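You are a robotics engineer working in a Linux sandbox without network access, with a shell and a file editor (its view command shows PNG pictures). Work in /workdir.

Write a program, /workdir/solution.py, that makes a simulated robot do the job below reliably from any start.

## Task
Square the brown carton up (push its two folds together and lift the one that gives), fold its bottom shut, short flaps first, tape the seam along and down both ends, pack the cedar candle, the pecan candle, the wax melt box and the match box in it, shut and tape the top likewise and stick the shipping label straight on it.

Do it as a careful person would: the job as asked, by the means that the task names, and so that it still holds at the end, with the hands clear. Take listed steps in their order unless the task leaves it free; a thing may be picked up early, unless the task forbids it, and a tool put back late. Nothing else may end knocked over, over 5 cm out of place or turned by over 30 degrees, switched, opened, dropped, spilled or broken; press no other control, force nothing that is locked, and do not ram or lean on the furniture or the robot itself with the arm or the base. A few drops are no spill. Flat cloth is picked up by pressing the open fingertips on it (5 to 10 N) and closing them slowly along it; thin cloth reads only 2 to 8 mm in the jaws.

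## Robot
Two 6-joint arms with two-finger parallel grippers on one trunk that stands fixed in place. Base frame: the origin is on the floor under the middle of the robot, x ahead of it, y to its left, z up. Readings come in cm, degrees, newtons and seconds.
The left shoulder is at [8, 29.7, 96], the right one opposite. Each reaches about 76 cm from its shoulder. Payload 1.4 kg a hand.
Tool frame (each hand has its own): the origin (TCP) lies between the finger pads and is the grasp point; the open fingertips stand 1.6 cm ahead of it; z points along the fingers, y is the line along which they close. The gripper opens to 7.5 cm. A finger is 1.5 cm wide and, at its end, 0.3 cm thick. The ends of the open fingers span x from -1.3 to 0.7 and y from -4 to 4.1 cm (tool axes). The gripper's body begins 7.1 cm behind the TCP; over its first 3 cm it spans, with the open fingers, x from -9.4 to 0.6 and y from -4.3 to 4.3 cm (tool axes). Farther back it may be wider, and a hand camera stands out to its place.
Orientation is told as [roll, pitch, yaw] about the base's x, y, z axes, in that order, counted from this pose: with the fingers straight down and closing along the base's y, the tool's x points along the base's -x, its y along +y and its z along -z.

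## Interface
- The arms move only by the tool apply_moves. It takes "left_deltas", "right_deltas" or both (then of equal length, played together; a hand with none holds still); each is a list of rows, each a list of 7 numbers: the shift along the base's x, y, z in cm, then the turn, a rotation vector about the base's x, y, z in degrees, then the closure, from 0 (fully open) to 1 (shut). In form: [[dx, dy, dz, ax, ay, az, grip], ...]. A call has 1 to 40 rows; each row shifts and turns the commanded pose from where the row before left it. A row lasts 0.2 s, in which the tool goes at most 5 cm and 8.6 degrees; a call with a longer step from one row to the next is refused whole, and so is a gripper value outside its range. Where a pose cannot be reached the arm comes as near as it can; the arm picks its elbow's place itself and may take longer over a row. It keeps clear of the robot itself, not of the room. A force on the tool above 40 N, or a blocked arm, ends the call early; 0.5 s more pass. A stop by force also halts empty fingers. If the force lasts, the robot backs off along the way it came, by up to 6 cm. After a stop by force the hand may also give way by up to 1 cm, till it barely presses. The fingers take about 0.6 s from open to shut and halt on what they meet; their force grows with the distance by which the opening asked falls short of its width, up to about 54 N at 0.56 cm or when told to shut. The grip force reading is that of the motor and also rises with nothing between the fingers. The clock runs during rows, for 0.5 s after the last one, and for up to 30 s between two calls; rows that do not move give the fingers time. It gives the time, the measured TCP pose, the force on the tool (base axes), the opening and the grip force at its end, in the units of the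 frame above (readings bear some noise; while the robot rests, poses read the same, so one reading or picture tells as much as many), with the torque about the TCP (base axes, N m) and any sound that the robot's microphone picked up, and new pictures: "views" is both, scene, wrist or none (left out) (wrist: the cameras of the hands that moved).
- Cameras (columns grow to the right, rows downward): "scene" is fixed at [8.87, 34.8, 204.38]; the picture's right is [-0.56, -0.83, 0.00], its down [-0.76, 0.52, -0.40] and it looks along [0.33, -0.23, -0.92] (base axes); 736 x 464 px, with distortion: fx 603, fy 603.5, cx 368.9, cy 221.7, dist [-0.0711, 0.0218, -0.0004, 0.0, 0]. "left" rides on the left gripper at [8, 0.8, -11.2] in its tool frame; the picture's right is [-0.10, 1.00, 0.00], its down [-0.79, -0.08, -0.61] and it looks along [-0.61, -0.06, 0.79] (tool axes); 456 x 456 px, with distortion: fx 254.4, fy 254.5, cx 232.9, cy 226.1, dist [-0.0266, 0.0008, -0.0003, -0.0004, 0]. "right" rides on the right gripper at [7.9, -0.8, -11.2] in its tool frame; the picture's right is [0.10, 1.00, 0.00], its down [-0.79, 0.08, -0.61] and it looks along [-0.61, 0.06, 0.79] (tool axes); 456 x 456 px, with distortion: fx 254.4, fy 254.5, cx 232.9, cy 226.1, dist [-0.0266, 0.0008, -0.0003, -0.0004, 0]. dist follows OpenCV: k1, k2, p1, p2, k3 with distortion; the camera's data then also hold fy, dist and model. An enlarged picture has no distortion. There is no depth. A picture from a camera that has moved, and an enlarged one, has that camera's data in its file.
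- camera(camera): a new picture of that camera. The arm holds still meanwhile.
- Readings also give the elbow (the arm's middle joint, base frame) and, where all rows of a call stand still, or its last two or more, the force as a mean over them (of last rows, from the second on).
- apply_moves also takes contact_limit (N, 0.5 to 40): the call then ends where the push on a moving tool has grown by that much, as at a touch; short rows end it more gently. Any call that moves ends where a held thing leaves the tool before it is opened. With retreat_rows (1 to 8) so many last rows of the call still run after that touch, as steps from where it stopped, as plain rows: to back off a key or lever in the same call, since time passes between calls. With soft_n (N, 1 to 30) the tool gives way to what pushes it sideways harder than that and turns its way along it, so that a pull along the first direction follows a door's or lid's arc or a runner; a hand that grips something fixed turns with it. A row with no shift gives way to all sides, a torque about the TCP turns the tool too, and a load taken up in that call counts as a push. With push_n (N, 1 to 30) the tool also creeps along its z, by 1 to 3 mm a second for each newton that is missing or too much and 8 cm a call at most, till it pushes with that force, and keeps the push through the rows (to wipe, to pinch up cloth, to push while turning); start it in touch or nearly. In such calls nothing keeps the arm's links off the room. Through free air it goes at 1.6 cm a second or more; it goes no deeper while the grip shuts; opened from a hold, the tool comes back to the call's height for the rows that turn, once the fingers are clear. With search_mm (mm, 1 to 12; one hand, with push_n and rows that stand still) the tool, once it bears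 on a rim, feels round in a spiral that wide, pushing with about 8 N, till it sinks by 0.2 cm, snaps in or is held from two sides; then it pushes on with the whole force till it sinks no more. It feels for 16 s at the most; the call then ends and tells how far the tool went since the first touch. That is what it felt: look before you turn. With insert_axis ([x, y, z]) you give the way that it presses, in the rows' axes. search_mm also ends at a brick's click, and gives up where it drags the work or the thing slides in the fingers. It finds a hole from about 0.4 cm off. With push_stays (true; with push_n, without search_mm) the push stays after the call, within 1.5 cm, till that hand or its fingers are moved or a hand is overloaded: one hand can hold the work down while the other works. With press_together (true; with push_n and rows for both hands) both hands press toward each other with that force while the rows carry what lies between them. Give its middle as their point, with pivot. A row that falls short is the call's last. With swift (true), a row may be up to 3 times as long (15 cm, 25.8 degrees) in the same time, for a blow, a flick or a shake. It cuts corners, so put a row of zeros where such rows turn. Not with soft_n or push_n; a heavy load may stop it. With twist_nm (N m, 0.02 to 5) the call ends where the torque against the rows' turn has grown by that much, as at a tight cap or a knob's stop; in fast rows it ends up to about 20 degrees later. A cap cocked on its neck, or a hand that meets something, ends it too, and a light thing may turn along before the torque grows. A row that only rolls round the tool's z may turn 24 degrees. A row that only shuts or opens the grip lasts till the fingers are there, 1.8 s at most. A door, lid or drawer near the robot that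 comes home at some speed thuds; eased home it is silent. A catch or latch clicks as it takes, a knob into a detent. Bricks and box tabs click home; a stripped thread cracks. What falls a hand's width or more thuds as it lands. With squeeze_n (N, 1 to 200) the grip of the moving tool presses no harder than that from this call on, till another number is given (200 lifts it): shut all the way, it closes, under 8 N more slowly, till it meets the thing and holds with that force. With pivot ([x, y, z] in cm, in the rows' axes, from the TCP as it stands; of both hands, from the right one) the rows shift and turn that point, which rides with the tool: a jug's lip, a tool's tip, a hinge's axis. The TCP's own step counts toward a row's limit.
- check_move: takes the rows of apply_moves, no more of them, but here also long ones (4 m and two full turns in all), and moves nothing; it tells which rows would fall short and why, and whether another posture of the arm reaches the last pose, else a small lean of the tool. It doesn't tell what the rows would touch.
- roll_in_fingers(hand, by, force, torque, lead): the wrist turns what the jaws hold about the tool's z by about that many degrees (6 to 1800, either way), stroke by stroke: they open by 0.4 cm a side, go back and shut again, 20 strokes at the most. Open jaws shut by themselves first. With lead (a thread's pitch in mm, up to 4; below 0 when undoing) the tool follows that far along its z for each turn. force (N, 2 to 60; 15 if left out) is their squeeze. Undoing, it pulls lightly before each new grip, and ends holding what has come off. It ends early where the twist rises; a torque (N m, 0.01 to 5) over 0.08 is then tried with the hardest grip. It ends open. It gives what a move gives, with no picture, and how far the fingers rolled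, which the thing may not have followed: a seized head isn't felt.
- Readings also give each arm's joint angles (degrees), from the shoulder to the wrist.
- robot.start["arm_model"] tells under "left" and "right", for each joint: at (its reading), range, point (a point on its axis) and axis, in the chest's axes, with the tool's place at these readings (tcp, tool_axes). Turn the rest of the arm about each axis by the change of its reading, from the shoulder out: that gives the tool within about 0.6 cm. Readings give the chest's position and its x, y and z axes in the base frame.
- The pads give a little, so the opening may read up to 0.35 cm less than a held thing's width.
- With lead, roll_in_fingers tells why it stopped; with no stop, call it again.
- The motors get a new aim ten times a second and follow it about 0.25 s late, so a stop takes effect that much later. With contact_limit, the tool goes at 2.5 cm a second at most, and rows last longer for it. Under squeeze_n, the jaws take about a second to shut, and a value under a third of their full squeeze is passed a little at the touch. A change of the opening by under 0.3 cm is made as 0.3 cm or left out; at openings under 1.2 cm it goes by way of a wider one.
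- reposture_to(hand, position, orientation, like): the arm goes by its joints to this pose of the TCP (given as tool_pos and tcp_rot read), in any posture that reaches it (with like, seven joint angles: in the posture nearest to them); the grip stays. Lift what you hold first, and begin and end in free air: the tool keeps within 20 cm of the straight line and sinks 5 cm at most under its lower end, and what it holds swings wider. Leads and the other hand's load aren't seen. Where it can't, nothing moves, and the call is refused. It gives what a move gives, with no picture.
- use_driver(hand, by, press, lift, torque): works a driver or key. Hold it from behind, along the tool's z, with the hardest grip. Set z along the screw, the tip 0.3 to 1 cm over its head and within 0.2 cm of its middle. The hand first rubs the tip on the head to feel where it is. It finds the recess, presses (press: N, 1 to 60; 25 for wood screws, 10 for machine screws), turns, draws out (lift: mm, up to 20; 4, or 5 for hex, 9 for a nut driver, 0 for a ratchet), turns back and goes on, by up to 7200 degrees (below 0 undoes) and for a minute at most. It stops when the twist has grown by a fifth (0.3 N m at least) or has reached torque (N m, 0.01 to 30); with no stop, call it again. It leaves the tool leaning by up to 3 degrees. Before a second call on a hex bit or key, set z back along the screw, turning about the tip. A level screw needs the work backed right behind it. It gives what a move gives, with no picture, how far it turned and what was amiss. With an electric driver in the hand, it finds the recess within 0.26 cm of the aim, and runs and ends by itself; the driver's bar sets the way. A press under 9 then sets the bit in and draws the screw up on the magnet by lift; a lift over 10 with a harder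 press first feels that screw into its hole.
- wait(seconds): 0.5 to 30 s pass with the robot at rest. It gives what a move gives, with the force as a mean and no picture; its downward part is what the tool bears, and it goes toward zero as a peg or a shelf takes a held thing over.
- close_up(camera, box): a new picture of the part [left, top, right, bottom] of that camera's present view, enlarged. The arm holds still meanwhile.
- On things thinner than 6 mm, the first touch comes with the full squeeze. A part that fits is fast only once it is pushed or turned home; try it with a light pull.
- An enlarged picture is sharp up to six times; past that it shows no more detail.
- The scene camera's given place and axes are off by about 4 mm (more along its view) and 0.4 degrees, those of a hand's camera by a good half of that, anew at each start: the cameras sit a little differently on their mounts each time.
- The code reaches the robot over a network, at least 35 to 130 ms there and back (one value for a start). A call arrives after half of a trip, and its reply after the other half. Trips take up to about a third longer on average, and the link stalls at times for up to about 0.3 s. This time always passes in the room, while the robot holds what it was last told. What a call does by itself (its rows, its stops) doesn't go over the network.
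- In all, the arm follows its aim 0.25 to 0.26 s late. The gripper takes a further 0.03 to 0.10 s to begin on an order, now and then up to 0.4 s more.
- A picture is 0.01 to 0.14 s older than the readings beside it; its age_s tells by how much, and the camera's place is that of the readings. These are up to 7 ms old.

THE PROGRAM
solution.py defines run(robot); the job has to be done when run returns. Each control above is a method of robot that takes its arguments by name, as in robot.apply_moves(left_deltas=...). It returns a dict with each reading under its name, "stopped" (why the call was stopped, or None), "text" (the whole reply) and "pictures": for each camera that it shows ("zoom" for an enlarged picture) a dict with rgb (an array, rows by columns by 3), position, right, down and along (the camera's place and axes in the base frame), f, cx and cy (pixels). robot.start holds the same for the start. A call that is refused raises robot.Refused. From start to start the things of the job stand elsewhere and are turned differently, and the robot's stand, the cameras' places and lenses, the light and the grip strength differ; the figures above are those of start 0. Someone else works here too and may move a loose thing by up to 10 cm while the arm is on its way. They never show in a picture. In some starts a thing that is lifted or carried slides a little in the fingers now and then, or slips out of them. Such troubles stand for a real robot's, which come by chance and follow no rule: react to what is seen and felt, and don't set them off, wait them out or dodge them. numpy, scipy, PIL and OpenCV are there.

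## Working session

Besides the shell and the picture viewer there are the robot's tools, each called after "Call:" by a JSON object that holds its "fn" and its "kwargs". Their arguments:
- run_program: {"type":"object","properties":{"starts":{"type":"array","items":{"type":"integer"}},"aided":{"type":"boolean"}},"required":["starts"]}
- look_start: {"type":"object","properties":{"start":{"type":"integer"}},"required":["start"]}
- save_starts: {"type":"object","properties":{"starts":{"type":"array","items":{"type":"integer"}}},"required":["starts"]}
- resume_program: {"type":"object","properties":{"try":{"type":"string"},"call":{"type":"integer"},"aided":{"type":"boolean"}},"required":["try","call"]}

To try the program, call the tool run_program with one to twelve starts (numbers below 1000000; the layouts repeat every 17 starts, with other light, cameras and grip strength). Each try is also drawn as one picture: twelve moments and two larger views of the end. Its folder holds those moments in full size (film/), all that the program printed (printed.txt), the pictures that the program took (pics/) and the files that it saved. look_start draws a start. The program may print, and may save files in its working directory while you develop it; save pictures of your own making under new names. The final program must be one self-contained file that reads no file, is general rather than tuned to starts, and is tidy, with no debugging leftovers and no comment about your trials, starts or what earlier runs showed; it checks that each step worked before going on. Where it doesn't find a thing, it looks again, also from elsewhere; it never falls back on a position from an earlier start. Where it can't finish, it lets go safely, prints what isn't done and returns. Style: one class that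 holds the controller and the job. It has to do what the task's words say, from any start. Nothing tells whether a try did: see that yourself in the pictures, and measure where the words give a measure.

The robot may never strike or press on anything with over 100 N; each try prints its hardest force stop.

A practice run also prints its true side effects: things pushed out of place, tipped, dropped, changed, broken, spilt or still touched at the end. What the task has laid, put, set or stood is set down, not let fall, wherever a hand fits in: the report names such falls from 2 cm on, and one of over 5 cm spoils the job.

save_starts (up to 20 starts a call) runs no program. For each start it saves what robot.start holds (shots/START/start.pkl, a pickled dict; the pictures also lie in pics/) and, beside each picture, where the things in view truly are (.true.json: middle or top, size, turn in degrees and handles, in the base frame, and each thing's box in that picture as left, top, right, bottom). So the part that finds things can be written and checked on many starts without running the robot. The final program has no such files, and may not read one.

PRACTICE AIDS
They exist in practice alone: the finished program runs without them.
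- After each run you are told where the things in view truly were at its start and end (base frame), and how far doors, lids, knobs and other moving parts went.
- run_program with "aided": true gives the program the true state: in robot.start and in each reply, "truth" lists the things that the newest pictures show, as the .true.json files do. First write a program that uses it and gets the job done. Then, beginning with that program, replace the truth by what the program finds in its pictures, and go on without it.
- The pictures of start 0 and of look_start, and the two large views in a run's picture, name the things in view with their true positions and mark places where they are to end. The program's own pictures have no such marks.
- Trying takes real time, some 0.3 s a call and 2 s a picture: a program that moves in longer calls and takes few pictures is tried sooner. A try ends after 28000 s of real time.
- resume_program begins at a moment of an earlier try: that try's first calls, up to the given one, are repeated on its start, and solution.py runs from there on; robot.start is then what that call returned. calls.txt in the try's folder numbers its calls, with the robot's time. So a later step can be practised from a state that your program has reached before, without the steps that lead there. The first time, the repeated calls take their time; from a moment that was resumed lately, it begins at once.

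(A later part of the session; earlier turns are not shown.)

```bash
cd /workdir && cat src/p4_turn.py src/p5_fold.py
```

```text
    # ---- turning the carton

    def pinch_pose(self, hand, K, hold, lean, swing, standoff=0.):
        """The pose of a shut hand that meets a wall with one corner of its fingertips, on the x axis of the hold."""
        side, axle = SIDE[hand], K @ hold
        R = rot(Z, heading(axle[:, 0]) - 90) @ rot(Y, -swing) @ rot(X, -side * lean) @ DOWN @ rot(Z, -side * PINCH_ROLL)
        return tip_pose(apply(axle, side * (pinch_span(hold) / 2 + standoff) * X), R)

    def pinch_path(self, hand, way, hold, style):
        """The hand's poses along the carton's way. Style: its lean off the wall, its swing at first and at last."""
        lean, first, last = style
        return [self.pinch_pose(hand, K, hold, lean, swing) for K, swing in zip(way, np.linspace(first, last, len(way)))]

    def pinch_style(self, hand, way, hold):
        """The most room that the hand has along the carton's way, and the style that gives it."""
        styles = np.array([(lean, first, first + more) for lean in (32, 40, 50) for first in range(-45, 76, 15) for more in (-30, 0, 30)])
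        ends = lambda style: [self.pinch_pose(hand, K, hold, style[0], swing, 3) for K, swing in zip(way[[0, -1]], style[1:])]
        paths = [[first, *self.pinch_path(hand, way, hold, style), last] for style in styles for first, last in [ends(style)]]
        room = np.minimum(self.rooms(hand, paths, 0, ['carton'], give=5)[0], 2)
        score = room - .022 * np.abs(styles[:, 1] - styles[:, 2]) - np.abs(styles - (40, 15, 15)) @ (.02, .002, .002)
        return room[score.argmax()], styles[score.argmax()]

    def carry(self, goal, holds, lift):
        """Takes the carton between two fingertips, on which it can turn, and sets it down at the goal.

        Holds: the poses in the carton's frame on whose x axis the fingertips may lie, the best one first.
        """
        corners = plate_corners(carton_plates(np.eye(4), self.folds))
        off = lambda hand, K, end, standoff: self.pinch_pose(hand, K, hold, style[hand][0], style[hand][end], standoff)
        found = lambda hold: {hand: self.pinch_style(hand, carry_path(self.carton, goal, corners, lift, 5), hold) for hand in SIDE}
        for _ in self.till_still():
            hold = holds[self.best(range(len(holds)), lambda k: min(.5, *(room for room, _ in found(holds[k]).values())) - .4 * k,
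                                   'hold the carton')]
            style = {hand: best for hand, (_, best) in found(hold).items()}
            self.log_('pinch', list(style.values()), [])
            for hand in SIDE:
                self.travel(hand, off(hand, self.carton, 1, 3), gap=0)
        K = self.carton
        way, axle = carry_path(K, goal, corners, lift), (K @ hold)[:3, 0]
        lags = dict.fromkeys(SIDE, np.zeros(3))
        for standoff, share in (1.4, 1), (.7, .7):
            self.follow({hand: [shifted(off(hand, K, 1, standoff), lags[hand])] for hand in SIDE}, step=.8)
            offs = {hand: apply(off(hand, K, 1, 0), FINGERTIP) - self.tip(hand) for hand in SIDE}
            lags = {hand: lags[hand] + share * (offs[hand] - axle * (offs[hand] @ axle)) for hand in SIDE}
        paths = {hand: [loaded(hand, shifted(M, lags[hand]), -SIDE[hand] * PINCH * (at @ hold)[:3, 0])
                        for at, M in zip(way, self.pinch_path(hand, way, hold, style[hand]))] for hand in SIDE}
        self.follow({hand: [shifted(off(hand, K, 1, -.4), lags[hand]), paths[hand][0]] for hand in SIDE}, step=.8, hold=2)
        self.log_('skew', [], 10 * (self.tip('left') - self.tip('right')) @ (K @ hold)[:3, 1])
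        self.note_('held', self.span())
        if self.gripped(pinch_span(hold), 1.2):
            for part in (slice(1, 4), slice(4, 7), slice(7, 10), slice(10, 12)):
                self.follow({hand: path[part] for hand, path in paths.items()}, step=1, turn=3, hold=1)
                self.note_(part.stop)
            self.follow({hand: [shifted(path[-1], -.4 * Z)] for hand, path in paths.items()}, step=.5, hold=2)
            self.note_('down')
            self.follow({hand: [off(hand, goal, 2, 3.5)] for hand in SIDE}, step=.8)
            self.place_carton(goal)
        else:
            self.follow({hand: [off(hand, K, 1, 3.5)] for hand in SIDE}, step=.8)

    def draw_square(self, goal):
        """Takes the standing carton by its two upright short flaps, draws it square, and slides it to the goal."""
        def astride(hand, style, K, angle, depth):
            turn = spun(style[0], 1) @ pose(R=DOWN) @ spun(style[1])
            return K @ flap_frame(hand, round(K[2, 2]), 0, angle) @ tip_pose((FLAP - depth) * Z, turn[:3, :3])

        def path(hand, style):
            stages = (self.carton, self.angle, -2.5), (self.carton, self.angle, 3), (goal, 90, 3), (goal, 90, -2.5)
            return [astride(hand, style, *stage) for stage in stages]

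        styles, chosen = list(itertools.product(range(-45, 46, 15), (0, 180))), {}
        for _ in self.till_still(bent=3):
            for hand in SIDE:
                room = lambda style: min(2.5, self.room(hand, path(hand, style), 5, ('arm', 'carton ' + hand))) - .015 * abs(style[0])
                chosen[hand] = self.best(styles, room, 'draw the carton square')
                self.travel(hand, path(hand, chosen[hand])[0], gap=5)
        _, down, there, up = ({hand: [path(hand, chosen[hand])[k]] for hand in SIDE} for k in range(4))
        self.follow(down, step=1)
        self.follow({}, dict.fromkeys(SIDE, 0), hold=6, squeeze_n=SQUEEZE)
        self.note_('gripped')
        self.follow(there, step=.8, turn=2, hold=2)
        self.note_('drawn')
        self.follow({}, dict.fromkeys(SIDE, 4), hold=3)
        self.follow(up, step=1.2)
        self.place_carton(goal, angle=90)

    def see_tumbled(self, before):
        """Finds the carton where it is thought to be, or else near there or where it was before, turned and tumbled."""
        expected, angle, found = self.carton, self.angle, []
        if self.look_at_carton(doubt=4, bent=4) > GOOD_FIT:
            return
        self.place_carton(expected, angle=angle)
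        self.clear_hands()
        ways_up = list(dict.fromkeys([quarters(expected), quarters(before), 0, 1, 2, 3]))
        for way_up, yaw, K in itertools.product(ways_up, (0, 60, -60), (expected, before)):
            guess = turned(K, K[:3, 3], Z, yaw) @ spun(90 * (way_up - quarters(K)), 0)
            self.place_carton(standing(guess, self.folds, angle), angle=angle)
            found.append((self.look_at_carton(doubt=10, bent=8) - .05 * ways_up.index(way_up), self.carton, self.angle))
            if found[-1][0] > GOOD_FIT + .07:
                break
        match, K, seen = max(found, key=lambda sight: sight[0])
        self.place_carton(K if match > POOR_FIT else expected, angle=seen if match > POOR_FIT else angle)
        if match <= POOR_FIT:
            raise RuntimeError('the carton is lost from sight')

    def stand_carton(self, goal, slack=2.5):
        """Brings the carton to this pose: a quarter turn at a time, and by sliding it. More exactly after a setback."""
        for moves in range(8):
            if quarters(self.carton) == 1 and not self.folds and abs(self.angle - 90) > 12:
                self.square_up()
            K, turns = self.carton, (quarters(goal) - quarters(self.carton)) % 4
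            askew = not turns and not self.folds and abs(self.angle - 90) > 5 + moves
            if turns == 2:
                halfway = blend(K @ spun(180, 0), goal, .5)
                step = self.best([standing(shifted(halfway, (x, 0, 0)) @ spun(turn, 0), self.folds) for turn in (90, -90)
                                  for x in (-4, -2, 0, 2, 4)], self.carton_room, 'turn the carton over')
            elif turns:
                step = goal
            elif askew or apart(K, goal) > (1.2 if self.setbacks and not moves and slack <= 2.5 else slack):
                step = blend(K, goal, 1 / steps_between(K, goal, 30, 45))
            else:
                return
            if turns or self.folds:
                self.carry(step, turning_holds(K, step) if turns else sliding_holds(K), min(turns, 1))
            else:
                self.draw_square(step)
            self.see_tumbled(K)
        raise RuntimeError('the carton does not come to stand in its place')

    def carton_room(self, K, folds=None):
        """How much room the carton has at this pose, from the things round it and from the table's edge."""
        points = plate_points(carton_plates(K, self.folds if folds is None else folds))
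        return min(self.clear_of(points), points[:, 0].min() - self.edge + (4 if quarters(K) == 2 else 6))

    # ---- folding the flaps

    def folding_styles(self, flap, angles):
        """For each hand: how much room it has to take this flap through these angles, and in which style."""
        (wall, end), K = flap, self.carton
        half, name = WALLS[wall] / 2 - 2, f'carton {wall} {end}'
        styles = np.array(list(itertools.product(np.linspace(-half, half, 7), range(0, 360, 10), (0, 5, 10), (5, 12, 20), (-20, 0, 20))))
        styles = styles[np.abs(cos(styles[:, 1])) > .45]
        paths = np.stack([palm_pose(K, end, wall, styles, angle) for angle in (angles[0], *angles)], 1)
        paths[:, 0, 2, 3] += 3
        touched = [carton_plates(K, {flap: angle})[name] for angle in (angles[0], *angles)]
        cost = np.abs(styles - (0, 0, 3, 8, 0)) @ (.04, 0, .03, .02, .01) + .6 * sin(styles[:, 1]) ** 2
        scores = {hand: np.minimum(self.rooms(hand, paths, 0, [name], touched, 6)[0], 1.2) - cost for hand in SIDE}
        return {hand: (score.max(), styles[score.argmax()]) for hand, score in scores.items()}

    def fold(self, flap):
        """Lays the fingers flat on a flap's edge and strokes it over, pressing so that the carton stays in place."""
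        wall, end = flap
        angles = np.linspace(self.folds.get(flap, 0), 84, 6)
        palm = lambda angle: palm_pose(self.carton, end, wall, style, angle)
        for _ in self.till_still():
            found = self.folding_styles(flap, angles)
            hand = max(SIDE, key=lambda hand: found[hand][0])
            room, style = found[hand]
            self.log_(f'fold {wall} {hand}', style, [found[hand][0] for hand in SIDE])
            if room < -2:
                raise RuntimeError(f'no room to fold the {wall} flap')
            self.park(OTHER[hand], self.carton[:3, 3])
            self.travel(hand, shifted(palm(angles[0]), 3 * Z), gap=0)
        inward = (self.carton @ flap_frame(wall, end))[:3, 1]
        self.move(hand, shifted(palm(angles[0]), 1.3 * Z), step=1)
        offset = self.lag(hand) * (.7, .7, 0)
        for angle in angles:
            push = WALLS[wall] / LENGTH * np.interp(angle, [0, 20, 60], [13, 14, 9])
            slant = np.interp(angle, [0, 20, 45, 85], [5, 15, 15, 0])
            at = shifted(palm(angle), offset)
            self.move(hand, loaded(hand, at, push * (inward * sin(slant) - Z * cos(slant)), apply(at, PALM)), step=.6, turn=3)
            self.note_(int(angle), hs=[hand])
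        self.move(hand, palm(70), palm(55), shifted(palm(40), 2 * Z), step=1.2)
        self.place_carton(self.carton, {flap: 46})
        self.carton_moved(flaps=[flap], doubt=3)

    def crease(self, flap):
        """Pinches a half-folded flap against the inside of its wall, so that it springs back no farther than level."""
        styles = np.array(list(itertools.product(range(-4, 5), range(-35, 36, 7), (-45, -35, -25, -12, 0, 12, 25), (0, 180))))
        for _ in self.till_still():
            paths = [creasing_path(self.carton, flap, style) for style in styles]
            scores = {hand: np.minimum(self.rooms(hand, paths, 4, ('carton left', 'carton right'))[0], 2)
                      - np.abs(styles) @ (.03, .015, .007, 0) for hand in SIDE}
            hand = max(SIDE, key=lambda hand: scores[hand].max() + .3 * (hand == flap[0]))
            if scores[hand].max() < -2:
                raise RuntimeError(f'no room to crease the {flap[0]} flap')
            above, near, *down, pinched = paths[scores[hand].argmax()]
            self.log_(f'crease {hand}', styles[scores[hand].argmax()], [scores[hand].max() for hand in SIDE])
            self.park(OTHER[hand], self.carton[:3, 3])
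            self.travel(hand, above, gap=6)
        self.move(hand, near, step=1.5)
        lag = self.lag(hand)
        for part in down[1:-1], down[-1:]:
            self.move(hand, *(loaded(hand, shifted(M, lag), -5 * Z) for M in part), step=.8)
            # Fingers that sink past the flap's edge would catch behind it.
            lag[2] += np.clip(apply(part[-1], FINGERTIP)[2] - self.tip(hand)[2] - .3, 0, 1.5)
        self.note_('astride', hs=[hand])
        creased = self.tip(hand)[2] < apply(pinched, FINGERTIP)[2] + 2
        if creased:
            any(self.move(hand, loaded(hand, shifted(pinched, lag), -5 * Z), gap=0, step=.3, hold=5, squeeze_n=25) for _ in range(3))
            self.note_('pinched', hs=[hand])
            creased = .55 < self.gap(hand) < 2.2
        self.move(hand, shifted(down[-1], lag), gap=6, step=.4)
        self.move(hand, *down[-2::-1], above, step=1.5)
        if creased:
            self.place_carton(self.carton, {flap: 90})
        else:
            self.park(hand, self.carton[:3, 3])
        self.carton_moved(flaps=[flap] * (not creased), doubt=3)

    def fold_shut(self, end):
        """Stands the carton with this end up, and folds that end's flaps in, the short ones first."""
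        place, flaps = self.work_place(end), [(wall, end) for wall in (*SIDE, *LONG_WALLS)]
        tries = dict.fromkeys(flaps, 0)
        enough = lambda flap: 35 if flap[0] in LONG_WALLS else np.interp(tries[flap], [2, 4], [80, 52])
        while flap := next((flap for flap in flaps if self.folds.get(flap, 0) <= enough(flap)), None):
            if tries[flap] == 5:
                raise RuntimeError(f'the {flap[0]} flap does not stay folded')
            self.stand_carton(place, 6 if flap[0] != 'left' and tries[flap] < 2 else 2.5 + min(tries[flap], 1))
            tries[flap] += 1
            (self.fold if self.folds.get(flap, 0) <= 35 else self.crease)(flap)
            if flap[0] in LONG_WALLS and self.folds[flap] <= enough(flap):
                self.clear_hands()
                for short in flaps[:2]:
                    self.carton_moved(flaps=[short])
```

Call:
{"fn": "run_program", "kwargs": {"starts": [105,120,121,127,128,129,130,131,133,135,136,140], "aided": true}}

```text
start 105: the program ran to its end; ended at 956 s after 483 calls; force stops 0; side effects: order pecan was dropped, not set down; pecan candle was let fall 7 cm into its place; picture: runs/083_start105/film.png
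truly, at the start (base frame, cm): cedar candle middle [62.6, 40.3, 78.3], turned -90.0 degrees; brown carton inside top [42.9, 11.1, 83.6], turned -95.0 degrees; pecan candle middle [54.7, 31.4, 78.3], turned -90.0 degrees; wax melt box middle [62.7, 31.3, 77.8], turned -90.0 degrees; match box middle [54.6, 40.5, 77.5], turned -90.0 degrees; shipping label middle [53.7, -23.6, 83.5], turned -103.0 degrees; label feeder middle [56.2, -24.1, 79.7], turned -103.0 degrees; brown carton right bottom flap middle [37.4, -6.3, 76.4], turned to -0.0 degrees (shut 90.0, open 0.0); teal t-shirt middle [49.1, 73.9, 79.1], its own corners (two of the hem, then the upper outer ends) [[45.9, 72.8, 76.9], [48.5, 72.1, 76.1], [54.9, 65.3, 76.1], [46.4, 83.9, 76.2]], the middle of its top edge [53.5, 75.6, 76.2], 21% lying open; brown carton right wall middle [45.8, -7.0, 76.4], turned to 2.0 degrees (shut 90.0, open 0.0); brown carton back bottom flap middle [37.3, -3.0, 77.1], turned to 0.0 degrees (shut 90.0, open 0.0); red tape gun middle [56.3, 55.0, 78.9], turned -6.0 degrees; brown carton back wall middle [46.1, -3.8, 77.1], turned to 178.0 degrees (shut 90.0, open 0.0); blunt pencil middle [62.5, -60.1, 76.4], turned -91.0 degrees; top right desk drawer middle [50.5, -52.0, 59.5], slid to 0.0 (shut 0.0, open 29.7)
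truly, at the end (base frame, cm): brown carton middle [50.3, -2.7, 81.2], turned -124.0 degrees; cedar candle middle [48.8, 0.1, 78.5], turned -113.0 degrees; brown carton inside top [44.1, 1.4, 76.8], turned -124.0 degrees; pecan candle middle [53.2, 30.2, 78.3], turned -98.0 degrees; wax melt box middle [38.8, 1.9, 78.0], turned -122.0 degrees; match box middle [44.7, 7.0, 77.8], turned -140.0 degrees; shipping label middle [53.7, -23.6, 83.5], turned -103.0 degrees; brown carton front top flap middle [50.4, -2.8, 90.0], turned to -1.5 degrees (shut 90.0, open 0.0); brown carton back top flap middle [37.7, 5.0, 90.0], turned to 1.1 degrees (shut 90.0, open 0.0); brown carton right top flap middle [38.2, -7.7, 89.6], turned to 1.1 degrees (shut 90.0, open 0.0); brown carton left top flap middle [49.9, 10.1, 89.6], turned to 0.0 degrees (shut 90.0, open 0.0); brown carton back wall middle [37.7, 5.1, 81.2], turned to 92.1 degrees (shut 90.0, open 0.0); brown carton right wall middle [38.1, -7.7, 81.2], turned to 87.9 degrees (shut 90.0, open 0.0); brown carton left wall middle [49.9, 10.1, 81.2], turned to 87.9 degrees (shut 90.0, open 0.0); brown carton front bottom flap middle [47.3, -0.7, 76.2], turned to 90.1 degrees (shut 90.0, open 0.0); brown carton right bottom flap middle [40.0, -4.6, 76.6], turned to 89.9 degrees (shut 90.0, open 0.0)
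truly, parts that move: brown carton right bottom flap turns from 90 (shut) to 0 (open) degrees: -0 at the start, -0 to 172 on the way, 89.9 at the end; brown carton right wall turns from 90 (shut) to 0 (open) degrees: 2 at the start, 2 to 135 on the way, 87.9 at the end; brown carton back bottom flap turns from 90 (shut) to 0 (open) degrees: 0 at the start, -0.1 to 90.4 on the way, 90.2 at the end; brown carton back wall turns from 90 (shut) to 0 (open) degrees: 178 at the start, 45 to 178 on the way, 92.1 at the end; top right desk drawer slides from 0 (shut) to 297 (open) mm: 0 at the start, 0 to 0 on the way, 0 at the end; brown carton left bottom flap turns from 90 (shut) to 0 (open) degrees: 0 at the start, 0 to 172 on the way, 89.9 at the end; brown carton front bottom flap turns from 90 (shut) to 0 (open) degrees: 0 at the start, 0 to 90.4 on the way, 90.1 at the end; brown carton left wall turns from 90 (shut) to 0 (open) degrees: 2 at the start, 2 to 135 on the way, 87.9 at the end
s1=31/52 s2=40/64 s3=68/124 s4=161/335 s5=273/573 s6=364/730 s7=405/805 s8=448/882 #455:held thing left the tool; the  [#455 Run the pecan candle slipped out of the fingers] [#465 Run the left hand cannot reach its next place] [#474 Run the left hand cannot reach its next place] [#483 Run the left hand cannot reach its next place] real 1229

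start 120: the program ran to its end; ended at 139 s after 75 calls; force stops 0; side effects: none; picture: runs/083_start120/film.png
truly, at the start (base frame, cm): brown carton middle [36.5, 2.2, 76.2], turned -90.0 degrees; cedar candle middle [47.5, 29.5, 78.3], turned -90.0 degrees; brown carton inside top [32.0, 2.2, 83.6], turned -90.0 degrees; pecan candle middle [39.7, 20.5, 78.3], turned -90.0 degrees; wax melt box middle [47.7, 20.5, 77.8], turned -90.0 degrees; match box middle [39.5, 29.6, 77.5], turned -90.0 degrees; shipping label middle [40.9, -34.5, 83.5], turned -90.0 degrees; label feeder middle [43.5, -34.5, 79.7], turned -90.0 degrees; teal t-shirt middle [34.1, 63.9, 79.1], its own corners (two of the hem, then the upper outer ends) [[30.9, 62.8, 76.9], [33.5, 62.1, 76.1], [39.9, 55.3, 76.1], [31.4, 73.9, 76.2]], the middle of its top edge [38.5, 65.6, 76.2], 21% lying open; red tape gun middle [40.0, 43.5, 78.9], turned 0.0 degrees; brown carton right bottom flap middle [28.1, -15.6, 76.4], turned to -0.0 degrees (shut 90.0, open 0.0); brown carton right wall middle [36.5, -15.6, 76.4], turned to 2.0 degrees (shut 90.0, open 0.0); brown carton back bottom flap middle [27.7, -12.3, 77.1], turned to 0.0 degrees (shut 90.0, open 0.0); brown carton back wall middle [36.5, -12.3, 77.1], turned to 178.0 degrees (shut 90.0, open 0.0); brown carton right top flap middle [44.9, -15.6, 76.4], turned to -0.0 degrees (shut 90.0, open 0.0); brown carton back top flap middle [45.3, -12.3, 77.1], turned to 0.0 degrees (shut 90.0, open 0.0)
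truly, at the end (base frame, cm): brown carton middle [43.9, -15.2, 76.2], turned -83.0 degrees; cedar candle middle [47.5, 29.5, 78.3], turned -90.0 degrees; brown carton inside top [39.5, -15.8, 83.6], turned -83.0 degrees; pecan candle middle [39.7, 20.5, 78.3], turned -90.0 degrees; wax melt box middle [47.7, 20.5, 77.8], turned -90.0 degrees; match box middle [39.5, 29.6, 77.5], turned -90.0 degrees; shipping label middle [40.9, -34.5, 83.5], turned -90.0 degrees; brown carton right bottom flap middle [37.0, -27.1, 83.6], turned to -0.0 degrees (shut 90.0, open 0.0); brown carton back bottom flap middle [35.2, -16.8, 91.0], turned to -0.1 degrees (shut 90.0, open 0.0); label feeder middle [43.5, -34.5, 79.7], turned -90.0 degrees; brown carton right wall middle [45.3, -26.0, 83.6], turned to 88.3 degrees (shut 90.0, open 0.0); red tape gun middle [40.0, 43.5, 78.9], turned 0.0 degrees; brown carton back wall middle [43.9, -15.6, 91.0], turned to 91.7 degrees (shut 90.0, open 0.0); order tray middle [43.5, 25.0, 76.6], turned -90.0 degrees; brown carton front bottom flap middle [35.2, -16.4, 76.2], turned to 0.6 degrees (shut 90.0, open 0.0); brown carton right top flap middle [53.6, -25.0, 83.6], turned to -0.0 degrees (shut 90.0, open 0.0)
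truly, parts that move: brown carton right bottom flap turns from 90 (shut) to 0 (open) degrees: -0 at the start, -0 to -0 on the way, -0 at the end; brown carton right wall turns from 90 (shut) to 0 (open) degrees: 2 at the start, 2 to 135 on the way, 88.3 at the end; brown carton back bottom flap turns from 90 (shut) to 0 (open) degrees: 0 at the start, -0.1 to 0 on the way, -0.1 at the end; brown carton back wall turns from 90 (shut) to 0 (open) degrees: 178 at the start, 45 to 178 on the way, 91.7 at the end; brown carton right top flap turns from 90 (shut) to 0 (open) degrees: -0 at the start, -0 to -0 on the way, -0 at the end; brown carton back top flap turns from 90 (shut) to 0 (open) degrees: 0 at the start, 0 to 0 on the way, 0 at the end; brown carton left bottom flap turns from 90 (shut) to 0 (open) degrees: 0 at the start, 0 to 1.1 on the way, 1.1 at the end; brown carton front bottom flap turns from 90 (shut) to 0 (open) degrees: 0 at the start, 0 to 0.6 on the way, 0.6 at the end
s1=31/51 s2=40/66 s3=66/123 [#66 Run no room to hold the carton] [#71 Run no room to hold the carton] [#73 Run no room to hold the carton] [#75 Run no room to hold the carton] real 169

start 121: the program ran to its end; ended at 216 s after 103 calls; force stops 0; side effects: none; picture: runs/083_start121/film.png
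truly, at the start (base frame, cm): brown carton middle [52.1, 3.2, 76.2], turned -102.0 degrees; cedar candle middle [63.1, 30.2, 78.3], turned -89.0 degrees; brown carton inside top [47.7, 4.1, 83.6], turned -102.0 degrees; pecan candle middle [55.4, 21.1, 78.3], turned -89.0 degrees; wax melt box middle [63.4, 21.2, 77.8], turned -89.0 degrees; match box middle [55.1, 30.2, 77.5], turned -89.0 degrees; shipping label middle [54.4, -29.1, 83.5], turned -95.0 degrees; brown carton back bottom flap middle [40.6, -9.3, 77.1], turned to 0.0 degrees (shut 90.0, open 0.0); brown carton front bottom flap middle [43.5, 4.9, 76.2], turned to 0.0 degrees (shut 90.0, open 0.0); brown carton left bottom flap middle [44.5, 8.0, 76.8], turned to 0.0 degrees (shut 90.0, open 0.0); brown carton back wall middle [49.2, -11.0, 77.1], turned to 178.0 degrees (shut 90.0, open 0.0); brown carton left wall middle [52.7, 6.3, 76.8], turned to 2.0 degrees (shut 90.0, open 0.0); teal t-shirt middle [49.1, 63.9, 79.1], its own corners (two of the hem, then the upper outer ends) [[45.9, 62.8, 76.9], [48.5, 62.1, 76.1], [54.9, 55.3, 76.1], [46.4, 73.9, 76.2]], the middle of its top edge [53.5, 65.6, 76.2], 21% lying open; brown carton back top flap middle [57.7, -12.8, 77.1], turned to 0.0 degrees (shut 90.0, open 0.0); red tape gun middle [53.8, 44.3, 78.9], turned 1.0 degrees; brown carton front top flap middle [60.7, 1.4, 76.2], turned to 0.0 degrees (shut 90.0, open 0.0)
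truly, at the end (base frame, cm): brown carton middle [41.5, -2.8, 88.4], turned -90.0 degrees; cedar candle middle [63.1, 30.2, 78.3], turned -89.0 degrees; brown carton inside top [48.9, -2.9, 92.9], turned -90.0 degrees; pecan candle middle [55.4, 21.1, 78.3], turned -89.0 degrees; wax melt box middle [63.4, 21.2, 77.8], turned -89.0 degrees; match box middle [55.1, 30.2, 77.5], turned -89.0 degrees; shipping label middle [54.4, -29.1, 83.5], turned -95.0 degrees; brown carton left bottom flap middle [48.3, 4.6, 96.8], turned to 1.1 degrees (shut 90.0, open 0.0); brown carton front bottom flap middle [41.5, -2.8, 97.2], turned to 0.4 degrees (shut 90.0, open 0.0); brown carton left wall middle [48.3, 4.7, 88.4], turned to 64.6 degrees (shut 90.0, open 0.0); brown carton back bottom flap middle [54.9, -9.1, 97.2], turned to -0.0 degrees (shut 90.0, open 0.0); brown carton back wall middle [54.9, -9.1, 88.4], turned to 115.4 degrees (shut 90.0, open 0.0); brown carton right bottom flap middle [48.0, -16.6, 96.8], turned to -0.0 degrees (shut 90.0, open 0.0); brown carton left top flap middle [48.3, 4.7, 80.0], turned to -0.0 degrees (shut 90.0, open 0.0); brown carton front top flap middle [41.5, -2.8, 79.6], turned to 0.9 degrees (shut 90.0, open 0.0); brown carton right wall middle [48.1, -16.6, 88.4], turned to 64.6 degrees (shut 90.0, open 0.0)
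truly, parts that move: brown carton back bottom flap turns from 90 (shut) to 0 (open) degrees: 0 at the start, 0 to 0 on the way, -0 at the end; brown carton front bottom flap turns from 90 (shut) to 0 (open) degrees: 0 at the start, 0 to 0.4 on the way, 0.4 at the end; brown carton left bottom flap turns from 90 (shut) to 0 (open) degrees: 0 at the start, 0 to 1.2 on the way, 1.1 at the end; brown carton back wall turns from 90 (shut) to 0 (open) degrees: 178 at the start, 45 to 178 on the way, 115.4 at the end; brown carton left wall turns from 90 (shut) to 0 (open) degrees: 2 at the start, 2 to 135 on the way, 64.6 at the end; brown carton back top flap turns from 90 (shut) to 0 (open) degrees: 0 at the start, 0 to 0.4 on the way, 0.4 at the end; brown carton front top flap turns from 90 (shut) to 0 (open) degrees: 0 at the start, 0 to 0.9 on the way, 0.9 at the end; brown carton left top flap turns from 90 (shut) to 0 (open) degrees: 0 at the start, 0 to 0 on the way, -0 at the end
s1=31/53 s2=40/68 s3=74/144 [#90 Run no room to draw the carton square] [#95 Run no room to draw the carton square] [#99 Run no room to draw the carton square] [#103 Run no room to draw the carton square] real 246

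start 127: the program ran to its end; ended at 205 s after 101 calls; force stops 0; side effects: none; picture: runs/083_start127/film.png
truly, at the start (base frame, cm): brown carton middle [39.0, -0.2, 76.2], turned -97.0 degrees; cedar candle middle [31.1, 27.8, 78.3], turned -11.0 degrees; brown carton inside top [34.6, 0.3, 83.6], turned -97.0 degrees; pecan candle middle [38.5, 18.4, 78.3], turned -11.0 degrees; wax melt box middle [40.0, 26.3, 77.8], turned -11.0 degrees; match box middle [29.5, 19.9, 77.5], turned -11.0 degrees; shipping label middle [34.3, -35.1, 83.5], turned -109.0 degrees; label feeder middle [36.7, -36.0, 79.7], turned -109.0 degrees; order tray middle [34.8, 23.0, 76.6], turned -11.0 degrees; brown carton left bottom flap middle [31.1, 4.1, 76.8], turned to 0.0 degrees (shut 90.0, open 0.0); brown carton front bottom flap middle [30.3, 0.9, 76.2], turned to 0.0 degrees (shut 90.0, open 0.0); brown carton left wall middle [39.4, 3.0, 76.8], turned to 2.0 degrees (shut 90.0, open 0.0); brown carton left top flap middle [47.7, 2.0, 76.8], turned to 0.0 degrees (shut 90.0, open 0.0); brown carton front top flap middle [47.7, -1.3, 76.2], turned to 0.0 degrees (shut 90.0, open 0.0); brown carton right bottom flap middle [28.5, -16.8, 76.4], turned to -0.0 degrees (shut 90.0, open 0.0); brown carton right wall middle [36.8, -17.8, 76.4], turned to 2.0 degrees (shut 90.0, open 0.0)
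truly, at the end (base frame, cm): brown carton middle [35.1, 2.8, 88.4], turned -140.0 degrees; cedar candle middle [31.1, 27.8, 78.3], turned -11.0 degrees; brown carton inside top [39.8, -2.9, 92.9], turned -140.0 degrees; pecan candle middle [38.5, 18.4, 78.3], turned -11.0 degrees; wax melt box middle [40.0, 26.3, 77.8], turned -11.0 degrees; match box middle [29.5, 19.9, 77.5], turned -11.0 degrees; shipping label middle [34.3, -35.1, 83.5], turned -109.0 degrees; brown carton left bottom flap middle [46.8, 3.1, 96.8], turned to -0.0 degrees (shut 90.0, open 0.0); brown carton front bottom flap middle [35.1, 2.8, 97.2], turned to 0.9 degrees (shut 90.0, open 0.0); brown carton left wall middle [46.8, 3.1, 88.4], turned to 78.1 degrees (shut 90.0, open 0.0); brown carton back bottom flap middle [42.1, -10.3, 97.2], turned to 0.0 degrees (shut 90.0, open 0.0); brown carton back wall middle [42.1, -10.3, 88.4], turned to 101.9 degrees (shut 90.0, open 0.0); brown carton right bottom flap middle [30.4, -10.5, 96.8], turned to -0.0 degrees (shut 90.0, open 0.0); label feeder middle [36.7, -36.0, 79.7], turned -109.0 degrees; brown carton left top flap middle [46.8, 3.0, 80.0], turned to 1.2 degrees (shut 90.0, open 0.0); brown carton right wall middle [30.4, -10.6, 88.4], turned to 78.1 degrees (shut 90.0, open 0.0)
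truly, parts that move: brown carton left bottom flap turns from 90 (shut) to 0 (open) degrees: 0 at the start, 0 to 0 on the way, -0 at the end; brown carton front bottom flap turns from 90 (shut) to 0 (open) degrees: 0 at the start, 0 to 1 on the way, 0.9 at the end; brown carton left wall turns from 90 (shut) to 0 (open) degrees: 2 at the start, 2 to 135 on the way, 78.1 at the end; brown carton left top flap turns from 90 (shut) to 0 (open) degrees: 0 at the start, 0 to 1.6 on the way, 1.2 at the end; brown carton front top flap turns from 90 (shut) to 0 (open) degrees: 0 at the start, 0 to 0.2 on the way, 0.2 at the end; brown carton right bottom flap turns from 90 (shut) to 0 (open) degrees: -0 at the start, -0 to -0 on the way, -0 at the end; brown carton right wall turns from 90 (shut) to 0 (open) degrees: 2 at the start, 2 to 135 on the way, 78.1 at the end; brown carton back bottom flap turns from 90 (shut) to 0 (open) degrees: 0 at the start, 0 to 0 on the way, 0 at the end
s1=31/55 s2=40/68 s3=72/137 [#87 Run no room to draw the carton square] [#93 Run no room to draw the carton square] [#97 Run no room to draw the carton square] [#101 Run no room to draw the carton square] real 232

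start 128: the program ran to its end; ended at 1733 s after 807 calls; force stops 0; side effects: none; picture: runs/083_start128/film.png
truly, at the start (base frame, cm): brown carton middle [36.5, 6.6, 76.2], turned -102.0 degrees; cedar candle middle [45.5, 34.4, 78.3], turned -91.0 degrees; brown carton inside top [32.1, 7.5, 83.6], turned -102.0 degrees; pecan candle middle [37.5, 25.6, 78.3], turned -91.0 degrees; wax melt box middle [45.5, 25.4, 77.8], turned -91.0 degrees; match box middle [37.5, 34.7, 77.5], turned -91.0 degrees; shipping label middle [39.3, -30.5, 83.5], turned -116.0 degrees; label feeder middle [41.7, -31.6, 79.7], turned -116.0 degrees; order tray middle [41.4, 30.0, 76.6], turned -91.0 degrees; brown carton left bottom flap middle [29.0, 11.5, 76.8], turned to 0.0 degrees (shut 90.0, open 0.0); brown carton left wall middle [37.2, 9.8, 76.8], turned to 2.0 degrees (shut 90.0, open 0.0); brown carton front bottom flap middle [27.9, 8.4, 76.2], turned to 0.0 degrees (shut 90.0, open 0.0); red tape gun middle [41.2, 48.3, 78.9], turned 0.0 degrees; brown carton left top flap middle [45.4, 8.1, 76.8], turned to 0.0 degrees (shut 90.0, open 0.0); brown carton right wall middle [32.9, -10.8, 76.4], turned to 2.0 degrees (shut 90.0, open 0.0); brown carton right top flap middle [41.1, -12.5, 76.4], turned to -0.0 degrees (shut 90.0, open 0.0)
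truly, at the end (base frame, cm): brown carton middle [45.6, -7.3, 81.2], turned -142.0 degrees; shipping label middle [39.1, 0.2, 86.5], turned -51.0 degrees; label feeder middle [41.7, -31.6, 79.7], turned -116.0 degrees; order tray middle [41.4, 30.0, 76.6], turned -91.0 degrees; red tape gun middle [40.2, 48.0, 78.9], turned 2.0 degrees; brown carton right wall middle [32.6, -8.0, 81.2], turned to 90.0 degrees (shut 90.0, open 0.0); brown carton right top flap middle [35.6, -5.7, 85.9], turned to 89.9 degrees (shut 90.0, open 0.0); brown carton back wall middle [36.5, 4.4, 81.2], turned to 90.0 degrees (shut 90.0, open 0.0); teal t-shirt middle [34.1, 68.9, 79.0], its own corners (two of the hem, then the upper outer ends) [[30.9, 67.8, 76.9], [33.5, 67.1, 76.1], [39.9, 60.3, 76.1], [31.4, 78.9, 76.2]], the middle of its top edge [38.5, 70.6, 76.2], 21% lying open; brown carton front top flap middle [43.4, -4.4, 86.3], turned to 90.2 degrees (shut 90.0, open 0.0); brown carton back top flap middle [38.8, 1.5, 86.3], turned to 90.1 degrees (shut 90.0, open 0.0); brown carton right bottom flap middle [35.6, -5.7, 76.5], turned to 89.7 degrees (shut 90.0, open 0.0); brown carton left top flap middle [46.6, 2.9, 85.9], turned to 89.9 degrees (shut 90.0, open 0.0); blunt pencil middle [47.5, -65.1, 76.4], turned -91.0 degrees; folded booklet middle [56.0, 58.0, 76.1], turned 5.0 degrees; brown carton left wall middle [49.5, 5.2, 81.2], turned to 90.0 degrees (shut 90.0, open 0.0)
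truly, parts that move: brown carton left bottom flap turns from 90 (shut) to 0 (open) degrees: 0 at the start, 0 to 168.5 on the way, 89.7 at the end; brown carton left wall turns from 90 (shut) to 0 (open) degrees: 2 at the start, 2 to 135 on the way, 90 at the end; brown carton front bottom flap turns from 90 (shut) to 0 (open) degrees: 0 at the start, 0 to 90.4 on the way, 90 at the end; brown carton left top flap turns from 90 (shut) to 0 (open) degrees: 0 at the start, 0 to 155.2 on the way, 89.9 at the end; brown carton right wall turns from 90 (shut) to 0 (open) degrees: 2 at the start, 2 to 135 on the way, 90 at the end; brown carton right top flap turns from 90 (shut) to 0 (open) degrees: -0 at the start, -1.5 to 156 on the way, 89.9 at the end; brown carton right bottom flap turns from 90 (shut) to 0 (open) degrees: -0 at the start, -0 to 159.9 on the way, 89.7 at the end; brown carton back wall turns from 90 (shut) to 0 (open) degrees: 178 at the start, 45 to 178 on the way, 90 at the end
s1=31/56 s2=40/70 s3=72/144 s4=163/352 #181:the left forearm #182:the left forearm s5=281/601 #330:the left forearm #331:the left forearm s6=369/767 s7=423/874 s8=462/951 s9=484/997 s10=593/1253 [#610 Run the carton has moved out of the gun's reach] s11=730/1543 s12=745/1573 s13=780/1643 s14=807/1732 real 2282

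start 129: the program ran to its end; ended at 232 s after 120 calls; force stops 0; side effects: none; picture: runs/083_start129/film.png
truly, at the start (base frame, cm): brown carton middle [48.9, 3.5, 76.2], turned -86.0 degrees; cedar candle middle [59.3, 21.6, 78.3], turned 171.0 degrees; brown carton inside top [44.4, 3.2, 83.6], turned -86.0 degrees; pecan candle middle [51.6, 30.6, 78.3], turned 171.0 degrees; wax melt box middle [50.4, 22.7, 77.8], turned 171.0 degrees; match box middle [60.7, 29.4, 77.5], turned 171.0 degrees; shipping label middle [50.9, -29.9, 83.5], turned -87.0 degrees; brown carton back bottom flap middle [41.1, -11.5, 77.1], turned to 0.0 degrees (shut 90.0, open 0.0); brown carton front bottom flap middle [40.1, 2.9, 76.2], turned to 0.0 degrees (shut 90.0, open 0.0); brown carton right bottom flap middle [41.8, -14.7, 76.4], turned to -0.0 degrees (shut 90.0, open 0.0); brown carton left bottom flap middle [40.3, 6.2, 76.8], turned to 0.0 degrees (shut 90.0, open 0.0); brown carton back wall middle [49.9, -10.9, 77.1], turned to 178.0 degrees (shut 90.0, open 0.0); brown carton left wall middle [48.6, 6.8, 76.8], turned to 2.0 degrees (shut 90.0, open 0.0); order tray middle [55.5, 26.2, 76.6], turned 171.0 degrees; brown carton back top flap middle [58.6, -10.3, 77.1], turned to 0.0 degrees (shut 90.0, open 0.0); brown carton front top flap middle [57.6, 4.2, 76.2], turned to 0.0 degrees (shut 90.0, open 0.0)
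truly, at the end (base frame, cm): brown carton middle [43.0, 3.9, 88.4], turned -124.0 degrees; cedar candle middle [59.3, 21.6, 78.3], turned 171.0 degrees; brown carton inside top [49.1, -0.3, 92.9], turned -124.0 degrees; pecan candle middle [51.6, 30.6, 78.3], turned 171.0 degrees; wax melt box middle [50.4, 22.7, 77.8], turned 171.0 degrees; match box middle [60.7, 29.4, 77.5], turned 171.0 degrees; shipping label middle [53.1, -27.3, 83.5], turned -105.0 degrees; brown carton left bottom flap middle [52.7, 6.2, 96.8], turned to 1.3 degrees (shut 90.0, open 0.0); brown carton front bottom flap middle [43.0, 3.9, 97.2], turned to 0.5 degrees (shut 90.0, open 0.0); brown carton left wall middle [52.8, 6.3, 88.4], turned to 63.8 degrees (shut 90.0, open 0.0); brown carton back bottom flap middle [50.5, -8.9, 97.2], turned to -0.9 degrees (shut 90.0, open 0.0); brown carton back wall middle [50.5, -8.9, 88.4], turned to 116.2 degrees (shut 90.0, open 0.0); brown carton right bottom flap middle [40.7, -11.3, 96.8], turned to -0.0 degrees (shut 90.0, open 0.0); brown carton left top flap middle [52.8, 6.3, 80.0], turned to 0.0 degrees (shut 90.0, open 0.0); brown carton front top flap middle [43.0, 3.8, 79.6], turned to 0.8 degrees (shut 90.0, open 0.0); brown carton right wall middle [40.7, -11.3, 88.4], turned to 63.8 degrees (shut 90.0, open 0.0)
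truly, parts that move: brown carton back bottom flap turns from 90 (shut) to 0 (open) degrees: 0 at the start, -0.9 to 0 on the way, -0.9 at the end; brown carton front bottom flap turns from 90 (shut) to 0 (open) degrees: 0 at the start, 0 to 0.5 on the way, 0.5 at the end; brown carton right bottom flap turns from 90 (shut) to 0 (open) degrees: -0 at the start, -0 to -0 on the way, -0 at the end; brown carton left bottom flap turns from 90 (shut) to 0 (open) degrees: 0 at the start, 0 to 1.4 on the way, 1.3 at the end; brown carton back wall turns from 90 (shut) to 0 (open) degrees: 178 at the start, 45 to 178 on the way, 116.2 at the end; brown carton left wall turns from 90 (shut) to 0 (open) degrees: 2 at the start, 2 to 135 on the way, 63.8 at the end; brown carton back top flap turns from 90 (shut) to 0 (open) degrees: 0 at the start, 0 to 0.2 on the way, 0.2 at the end; brown carton front top flap turns from 90 (shut) to 0 (open) degrees: 0 at the start, 0 to 0.8 on the way, 0.8 at the end
s1=31/53 s2=40/67 s3=89/158 [#105 Run no room to draw the carton square] [#112 Run no room to draw the carton square] [#116 Run no room to draw the carton square] [#120 Run no room to draw the carton square] real 266

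start 130: the program ran to its end; ended at 173 s after 93 calls; force stops 0; side effects: none; picture: runs/083_start130/film.png
truly, at the start (base frame, cm): brown carton middle [39.1, 0.1, 76.2], turned -81.0 degrees; cedar candle middle [52.7, 29.9, 78.3], turned -86.0 degrees; brown carton inside top [34.7, -0.6, 83.6], turned -81.0 degrees; pecan candle middle [45.5, 20.4, 78.3], turned -86.0 degrees; wax melt box middle [53.5, 20.9, 77.8], turned -86.0 degrees; match box middle [44.7, 29.5, 77.5], turned -86.0 degrees; shipping label middle [41.3, -33.6, 83.5], turned -62.0 degrees; brown carton back bottom flap middle [32.6, -15.5, 77.1], turned to 0.0 degrees (shut 90.0, open 0.0); brown carton front bottom flap middle [30.4, -1.2, 76.2], turned to 0.0 degrees (shut 90.0, open 0.0); brown carton back wall middle [41.3, -14.2, 77.1], turned to 178.0 degrees (shut 90.0, open 0.0); brown carton left bottom flap middle [30.3, 2.1, 76.8], turned to 0.0 degrees (shut 90.0, open 0.0); brown carton left wall middle [38.6, 3.3, 76.8], turned to 2.0 degrees (shut 90.0, open 0.0); order tray middle [49.0, 25.1, 76.6], turned -86.0 degrees; brown carton back top flap middle [49.9, -12.9, 77.1], turned to 0.0 degrees (shut 90.0, open 0.0); brown carton front top flap middle [47.7, 1.4, 76.2], turned to 0.0 degrees (shut 90.0, open 0.0); brown carton left top flap middle [46.9, 4.6, 76.8], turned to 0.0 degrees (shut 90.0, open 0.0)
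truly, at the end (base frame, cm): brown carton middle [42.3, -13.9, 76.2], turned -83.0 degrees; cedar candle middle [52.7, 29.9, 78.3], turned -86.0 degrees; pecan candle middle [45.5, 20.4, 78.3], turned -86.0 degrees; wax melt box middle [53.5, 20.9, 77.8], turned -86.0 degrees; match box middle [44.7, 29.5, 77.5], turned -86.0 degrees; shipping label middle [41.3, -33.6, 83.5], turned -62.0 degrees; brown carton right bottom flap middle [35.3, -25.5, 83.6], turned to -0.0 degrees (shut 90.0, open 0.0); brown carton back bottom flap middle [33.6, -14.9, 91.0], turned to 0.0 degrees (shut 90.0, open 0.0); brown carton right wall middle [43.6, -24.5, 83.6], turned to 90.0 degrees (shut 90.0, open 0.0); label feeder middle [43.6, -32.4, 79.7], turned -62.0 degrees; brown carton back wall middle [42.3, -13.8, 91.0], turned to 90.0 degrees (shut 90.0, open 0.0); red tape gun middle [45.7, 43.5, 78.9], turned 0.0 degrees; brown carton right top flap middle [51.9, -23.4, 83.6], turned to 0.0 degrees (shut 90.0, open 0.0); brown carton front bottom flap middle [33.6, -14.9, 76.2], turned to 0.2 degrees (shut 90.0, open 0.0); order tray middle [49.0, 25.1, 76.6], turned -86.0 degrees; brown carton back top flap middle [51.0, -12.8, 91.0], turned to 0.0 degrees (shut 90.0, open 0.0)
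truly, parts that move: brown carton back bottom flap turns from 90 (shut) to 0 (open) degrees: 0 at the start, 0 to 0 on the way, 0 at the end; brown carton front bottom flap turns from 90 (shut) to 0 (open) degrees: 0 at the start, 0 to 0.2 on the way, 0.2 at the end; brown carton back wall turns from 90 (shut) to 0 (open) degrees: 178 at the start, 45 to 178 on the way, 90 at the end; brown carton left bottom flap turns from 90 (shut) to 0 (open) degrees: 0 at the start, 0 to 0 on the way, -0 at the end; brown carton left wall turns from 90 (shut) to 0 (open) degrees: 2 at the start, 2 to 135 on the way, 90 at the end; brown carton back top flap turns from 90 (shut) to 0 (open) degrees: 0 at the start, 0 to 0 on the way, 0 at the end; brown carton front top flap turns from 90 (shut) to 0 (open) degrees: 0 at the start, 0 to 0.1 on the way, 0.1 at the end; brown carton left top flap turns from 90 (shut) to 0 (open) degrees: 0 at the start, 0 to 1.5 on the way, 1.1 at the end
s1=31/54 s2=40/69 s3=85/158 [#85 Run no room to hold the carton] [#89 Run no room to hold the carton] [#91 Run no room to hold the carton] [#93 Run no room to hold the carton] real 211

start 131: the program ran to its end; ended at 217 s after 112 calls; force stops 0; side effects: none; picture: runs/083_start131/film.png
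truly, at the start (base frame, cm): brown carton middle [43.2, 10.8, 76.2], turned -79.0 degrees; cedar candle middle [50.2, 31.3, 78.3], turned 163.0 degrees; brown carton inside top [38.8, 10.0, 83.6], turned -79.0 degrees; pecan candle middle [43.7, 41.4, 78.3], turned 163.0 degrees; wax melt box middle [41.5, 33.7, 77.8], turned 163.0 degrees; match box middle [52.5, 39.0, 77.5], turned 163.0 degrees; shipping label middle [47.6, -23.4, 83.5], turned -68.0 degrees; brown carton left bottom flap middle [34.4, 12.5, 76.8], turned to 0.0 degrees (shut 90.0, open 0.0); order tray middle [47.0, 36.5, 76.6], turned 163.0 degrees; label feeder middle [50.0, -22.5, 79.7], turned -68.0 degrees; brown carton left wall middle [42.6, 14.0, 76.8], turned to 2.0 degrees (shut 90.0, open 0.0); brown carton front bottom flap middle [34.6, 9.2, 76.2], turned to 0.0 degrees (shut 90.0, open 0.0); brown carton left top flap middle [50.8, 15.6, 76.8], turned to 0.0 degrees (shut 90.0, open 0.0); brown carton right bottom flap middle [38.3, -8.2, 76.4], turned to -0.0 degrees (shut 90.0, open 0.0); brown carton front top flap middle [51.8, 12.5, 76.2], turned to 0.0 degrees (shut 90.0, open 0.0); brown carton back bottom flap middle [37.3, -5.0, 77.1], turned to 0.0 degrees (shut 90.0, open 0.0)
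truly, at the end (base frame, cm): brown carton middle [43.1, -0.4, 88.4], turned -146.0 degrees; cedar candle middle [50.2, 31.3, 78.3], turned 163.0 degrees; brown carton inside top [47.2, -6.6, 92.9], turned -146.0 degrees; pecan candle middle [43.7, 41.4, 78.3], turned 163.0 degrees; wax melt box middle [41.5, 33.7, 77.8], turned 163.0 degrees; match box middle [52.5, 39.0, 77.5], turned 163.0 degrees; shipping label middle [47.6, -23.4, 83.5], turned -68.0 degrees; brown carton right bottom flap middle [38.1, -12.6, 96.8], turned to -0.0 degrees (shut 90.0, open 0.0); brown carton right wall middle [38.2, -12.7, 88.4], turned to 88.4 degrees (shut 90.0, open 0.0); order tray middle [47.0, 36.5, 76.6], turned 163.0 degrees; brown carton right top flap middle [38.1, -12.6, 80.0], turned to -0.0 degrees (shut 90.0, open 0.0); brown carton back bottom flap middle [51.0, -13.0, 97.2], turned to -0.0 degrees (shut 90.0, open 0.0); label feeder middle [50.0, -22.5, 79.7], turned -68.0 degrees; brown carton back wall middle [51.0, -13.0, 88.4], turned to 91.6 degrees (shut 90.0, open 0.0); red tape gun middle [52.1, 55.6, 78.9], turned -1.0 degrees; brown carton back top flap middle [51.0, -12.9, 79.6], turned to 1.1 degrees (shut 90.0, open 0.0)
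truly, parts that move: brown carton left bottom flap turns from 90 (shut) to 0 (open) degrees: 0 at the start, -0.1 to 0 on the way, -0.1 at the end; brown carton left wall turns from 90 (shut) to 0 (open) degrees: 2 at the start, 2 to 135 on the way, 88.4 at the end; brown carton front bottom flap turns from 90 (shut) to 0 (open) degrees: 0 at the start, 0 to 0.8 on the way, 0.7 at the end; brown carton left top flap turns from 90 (shut) to 0 (open) degrees: 0 at the start, 0 to 1.1 on the way, 0.9 at the end; brown carton right bottom flap turns from 90 (shut) to 0 (open) degrees: -0 at the start, -0 to -0 on the way, -0 at the end; brown carton front top flap turns from 90 (shut) to 0 (open) degrees: 0 at the start, 0 to 1.3 on the way, 1.3 at the end; brown carton back bottom flap turns from 90 (shut) to 0 (open) degrees: 0 at the start, 0 to 0 on the way, -0 at the end; brown carton back wall turns from 90 (shut) to 0 (open) degrees: 178 at the start, 45 to 178 on the way, 91.6 at the end
s1=31/54 s2=40/70 s3=88/172 [#103 Run no room to draw the carton square] [#108 Run no room to draw the carton square] [#110 Run no room to draw the carton square] [#112 Run no room to draw the carton square] real 259

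start 133: the program ran to its end; ended at 167 s after 101 calls; force stops 0; side effects: none; picture: runs/083_start133/film.png
truly, at the start (base frame, cm): brown carton middle [37.9, 0.7, 76.2], turned -86.0 degrees; cedar candle middle [30.2, 20.3, 78.3], turned 82.0 degrees; brown carton inside top [33.5, 0.4, 83.6], turned -86.0 degrees; pecan candle middle [39.2, 28.1, 78.3], turned 82.0 degrees; wax melt box middle [31.3, 29.2, 77.8], turned 82.0 degrees; match box middle [38.1, 19.1, 77.5], turned 82.0 degrees; shipping label middle [34.1, -33.3, 83.5], turned -94.0 degrees; label feeder middle [36.7, -33.5, 79.7], turned -94.0 degrees; order tray middle [34.8, 24.2, 76.6], turned 82.0 degrees; brown carton left wall middle [37.7, 3.9, 76.8], turned to 2.0 degrees (shut 90.0, open 0.0); brown carton left bottom flap middle [29.4, 3.4, 76.8], turned to 0.0 degrees (shut 90.0, open 0.0); brown carton left top flap middle [46.1, 4.5, 76.8], turned to 0.0 degrees (shut 90.0, open 0.0); brown carton front bottom flap middle [29.2, 0.1, 76.2], turned to 0.0 degrees (shut 90.0, open 0.0); red tape gun middle [38.8, 43.7, 78.9], turned 4.0 degrees; brown carton front top flap middle [46.7, 1.2, 76.2], turned to 0.0 degrees (shut 90.0, open 0.0); brown carton right bottom flap middle [30.7, -17.6, 76.4], turned to -0.0 degrees (shut 90.0, open 0.0)
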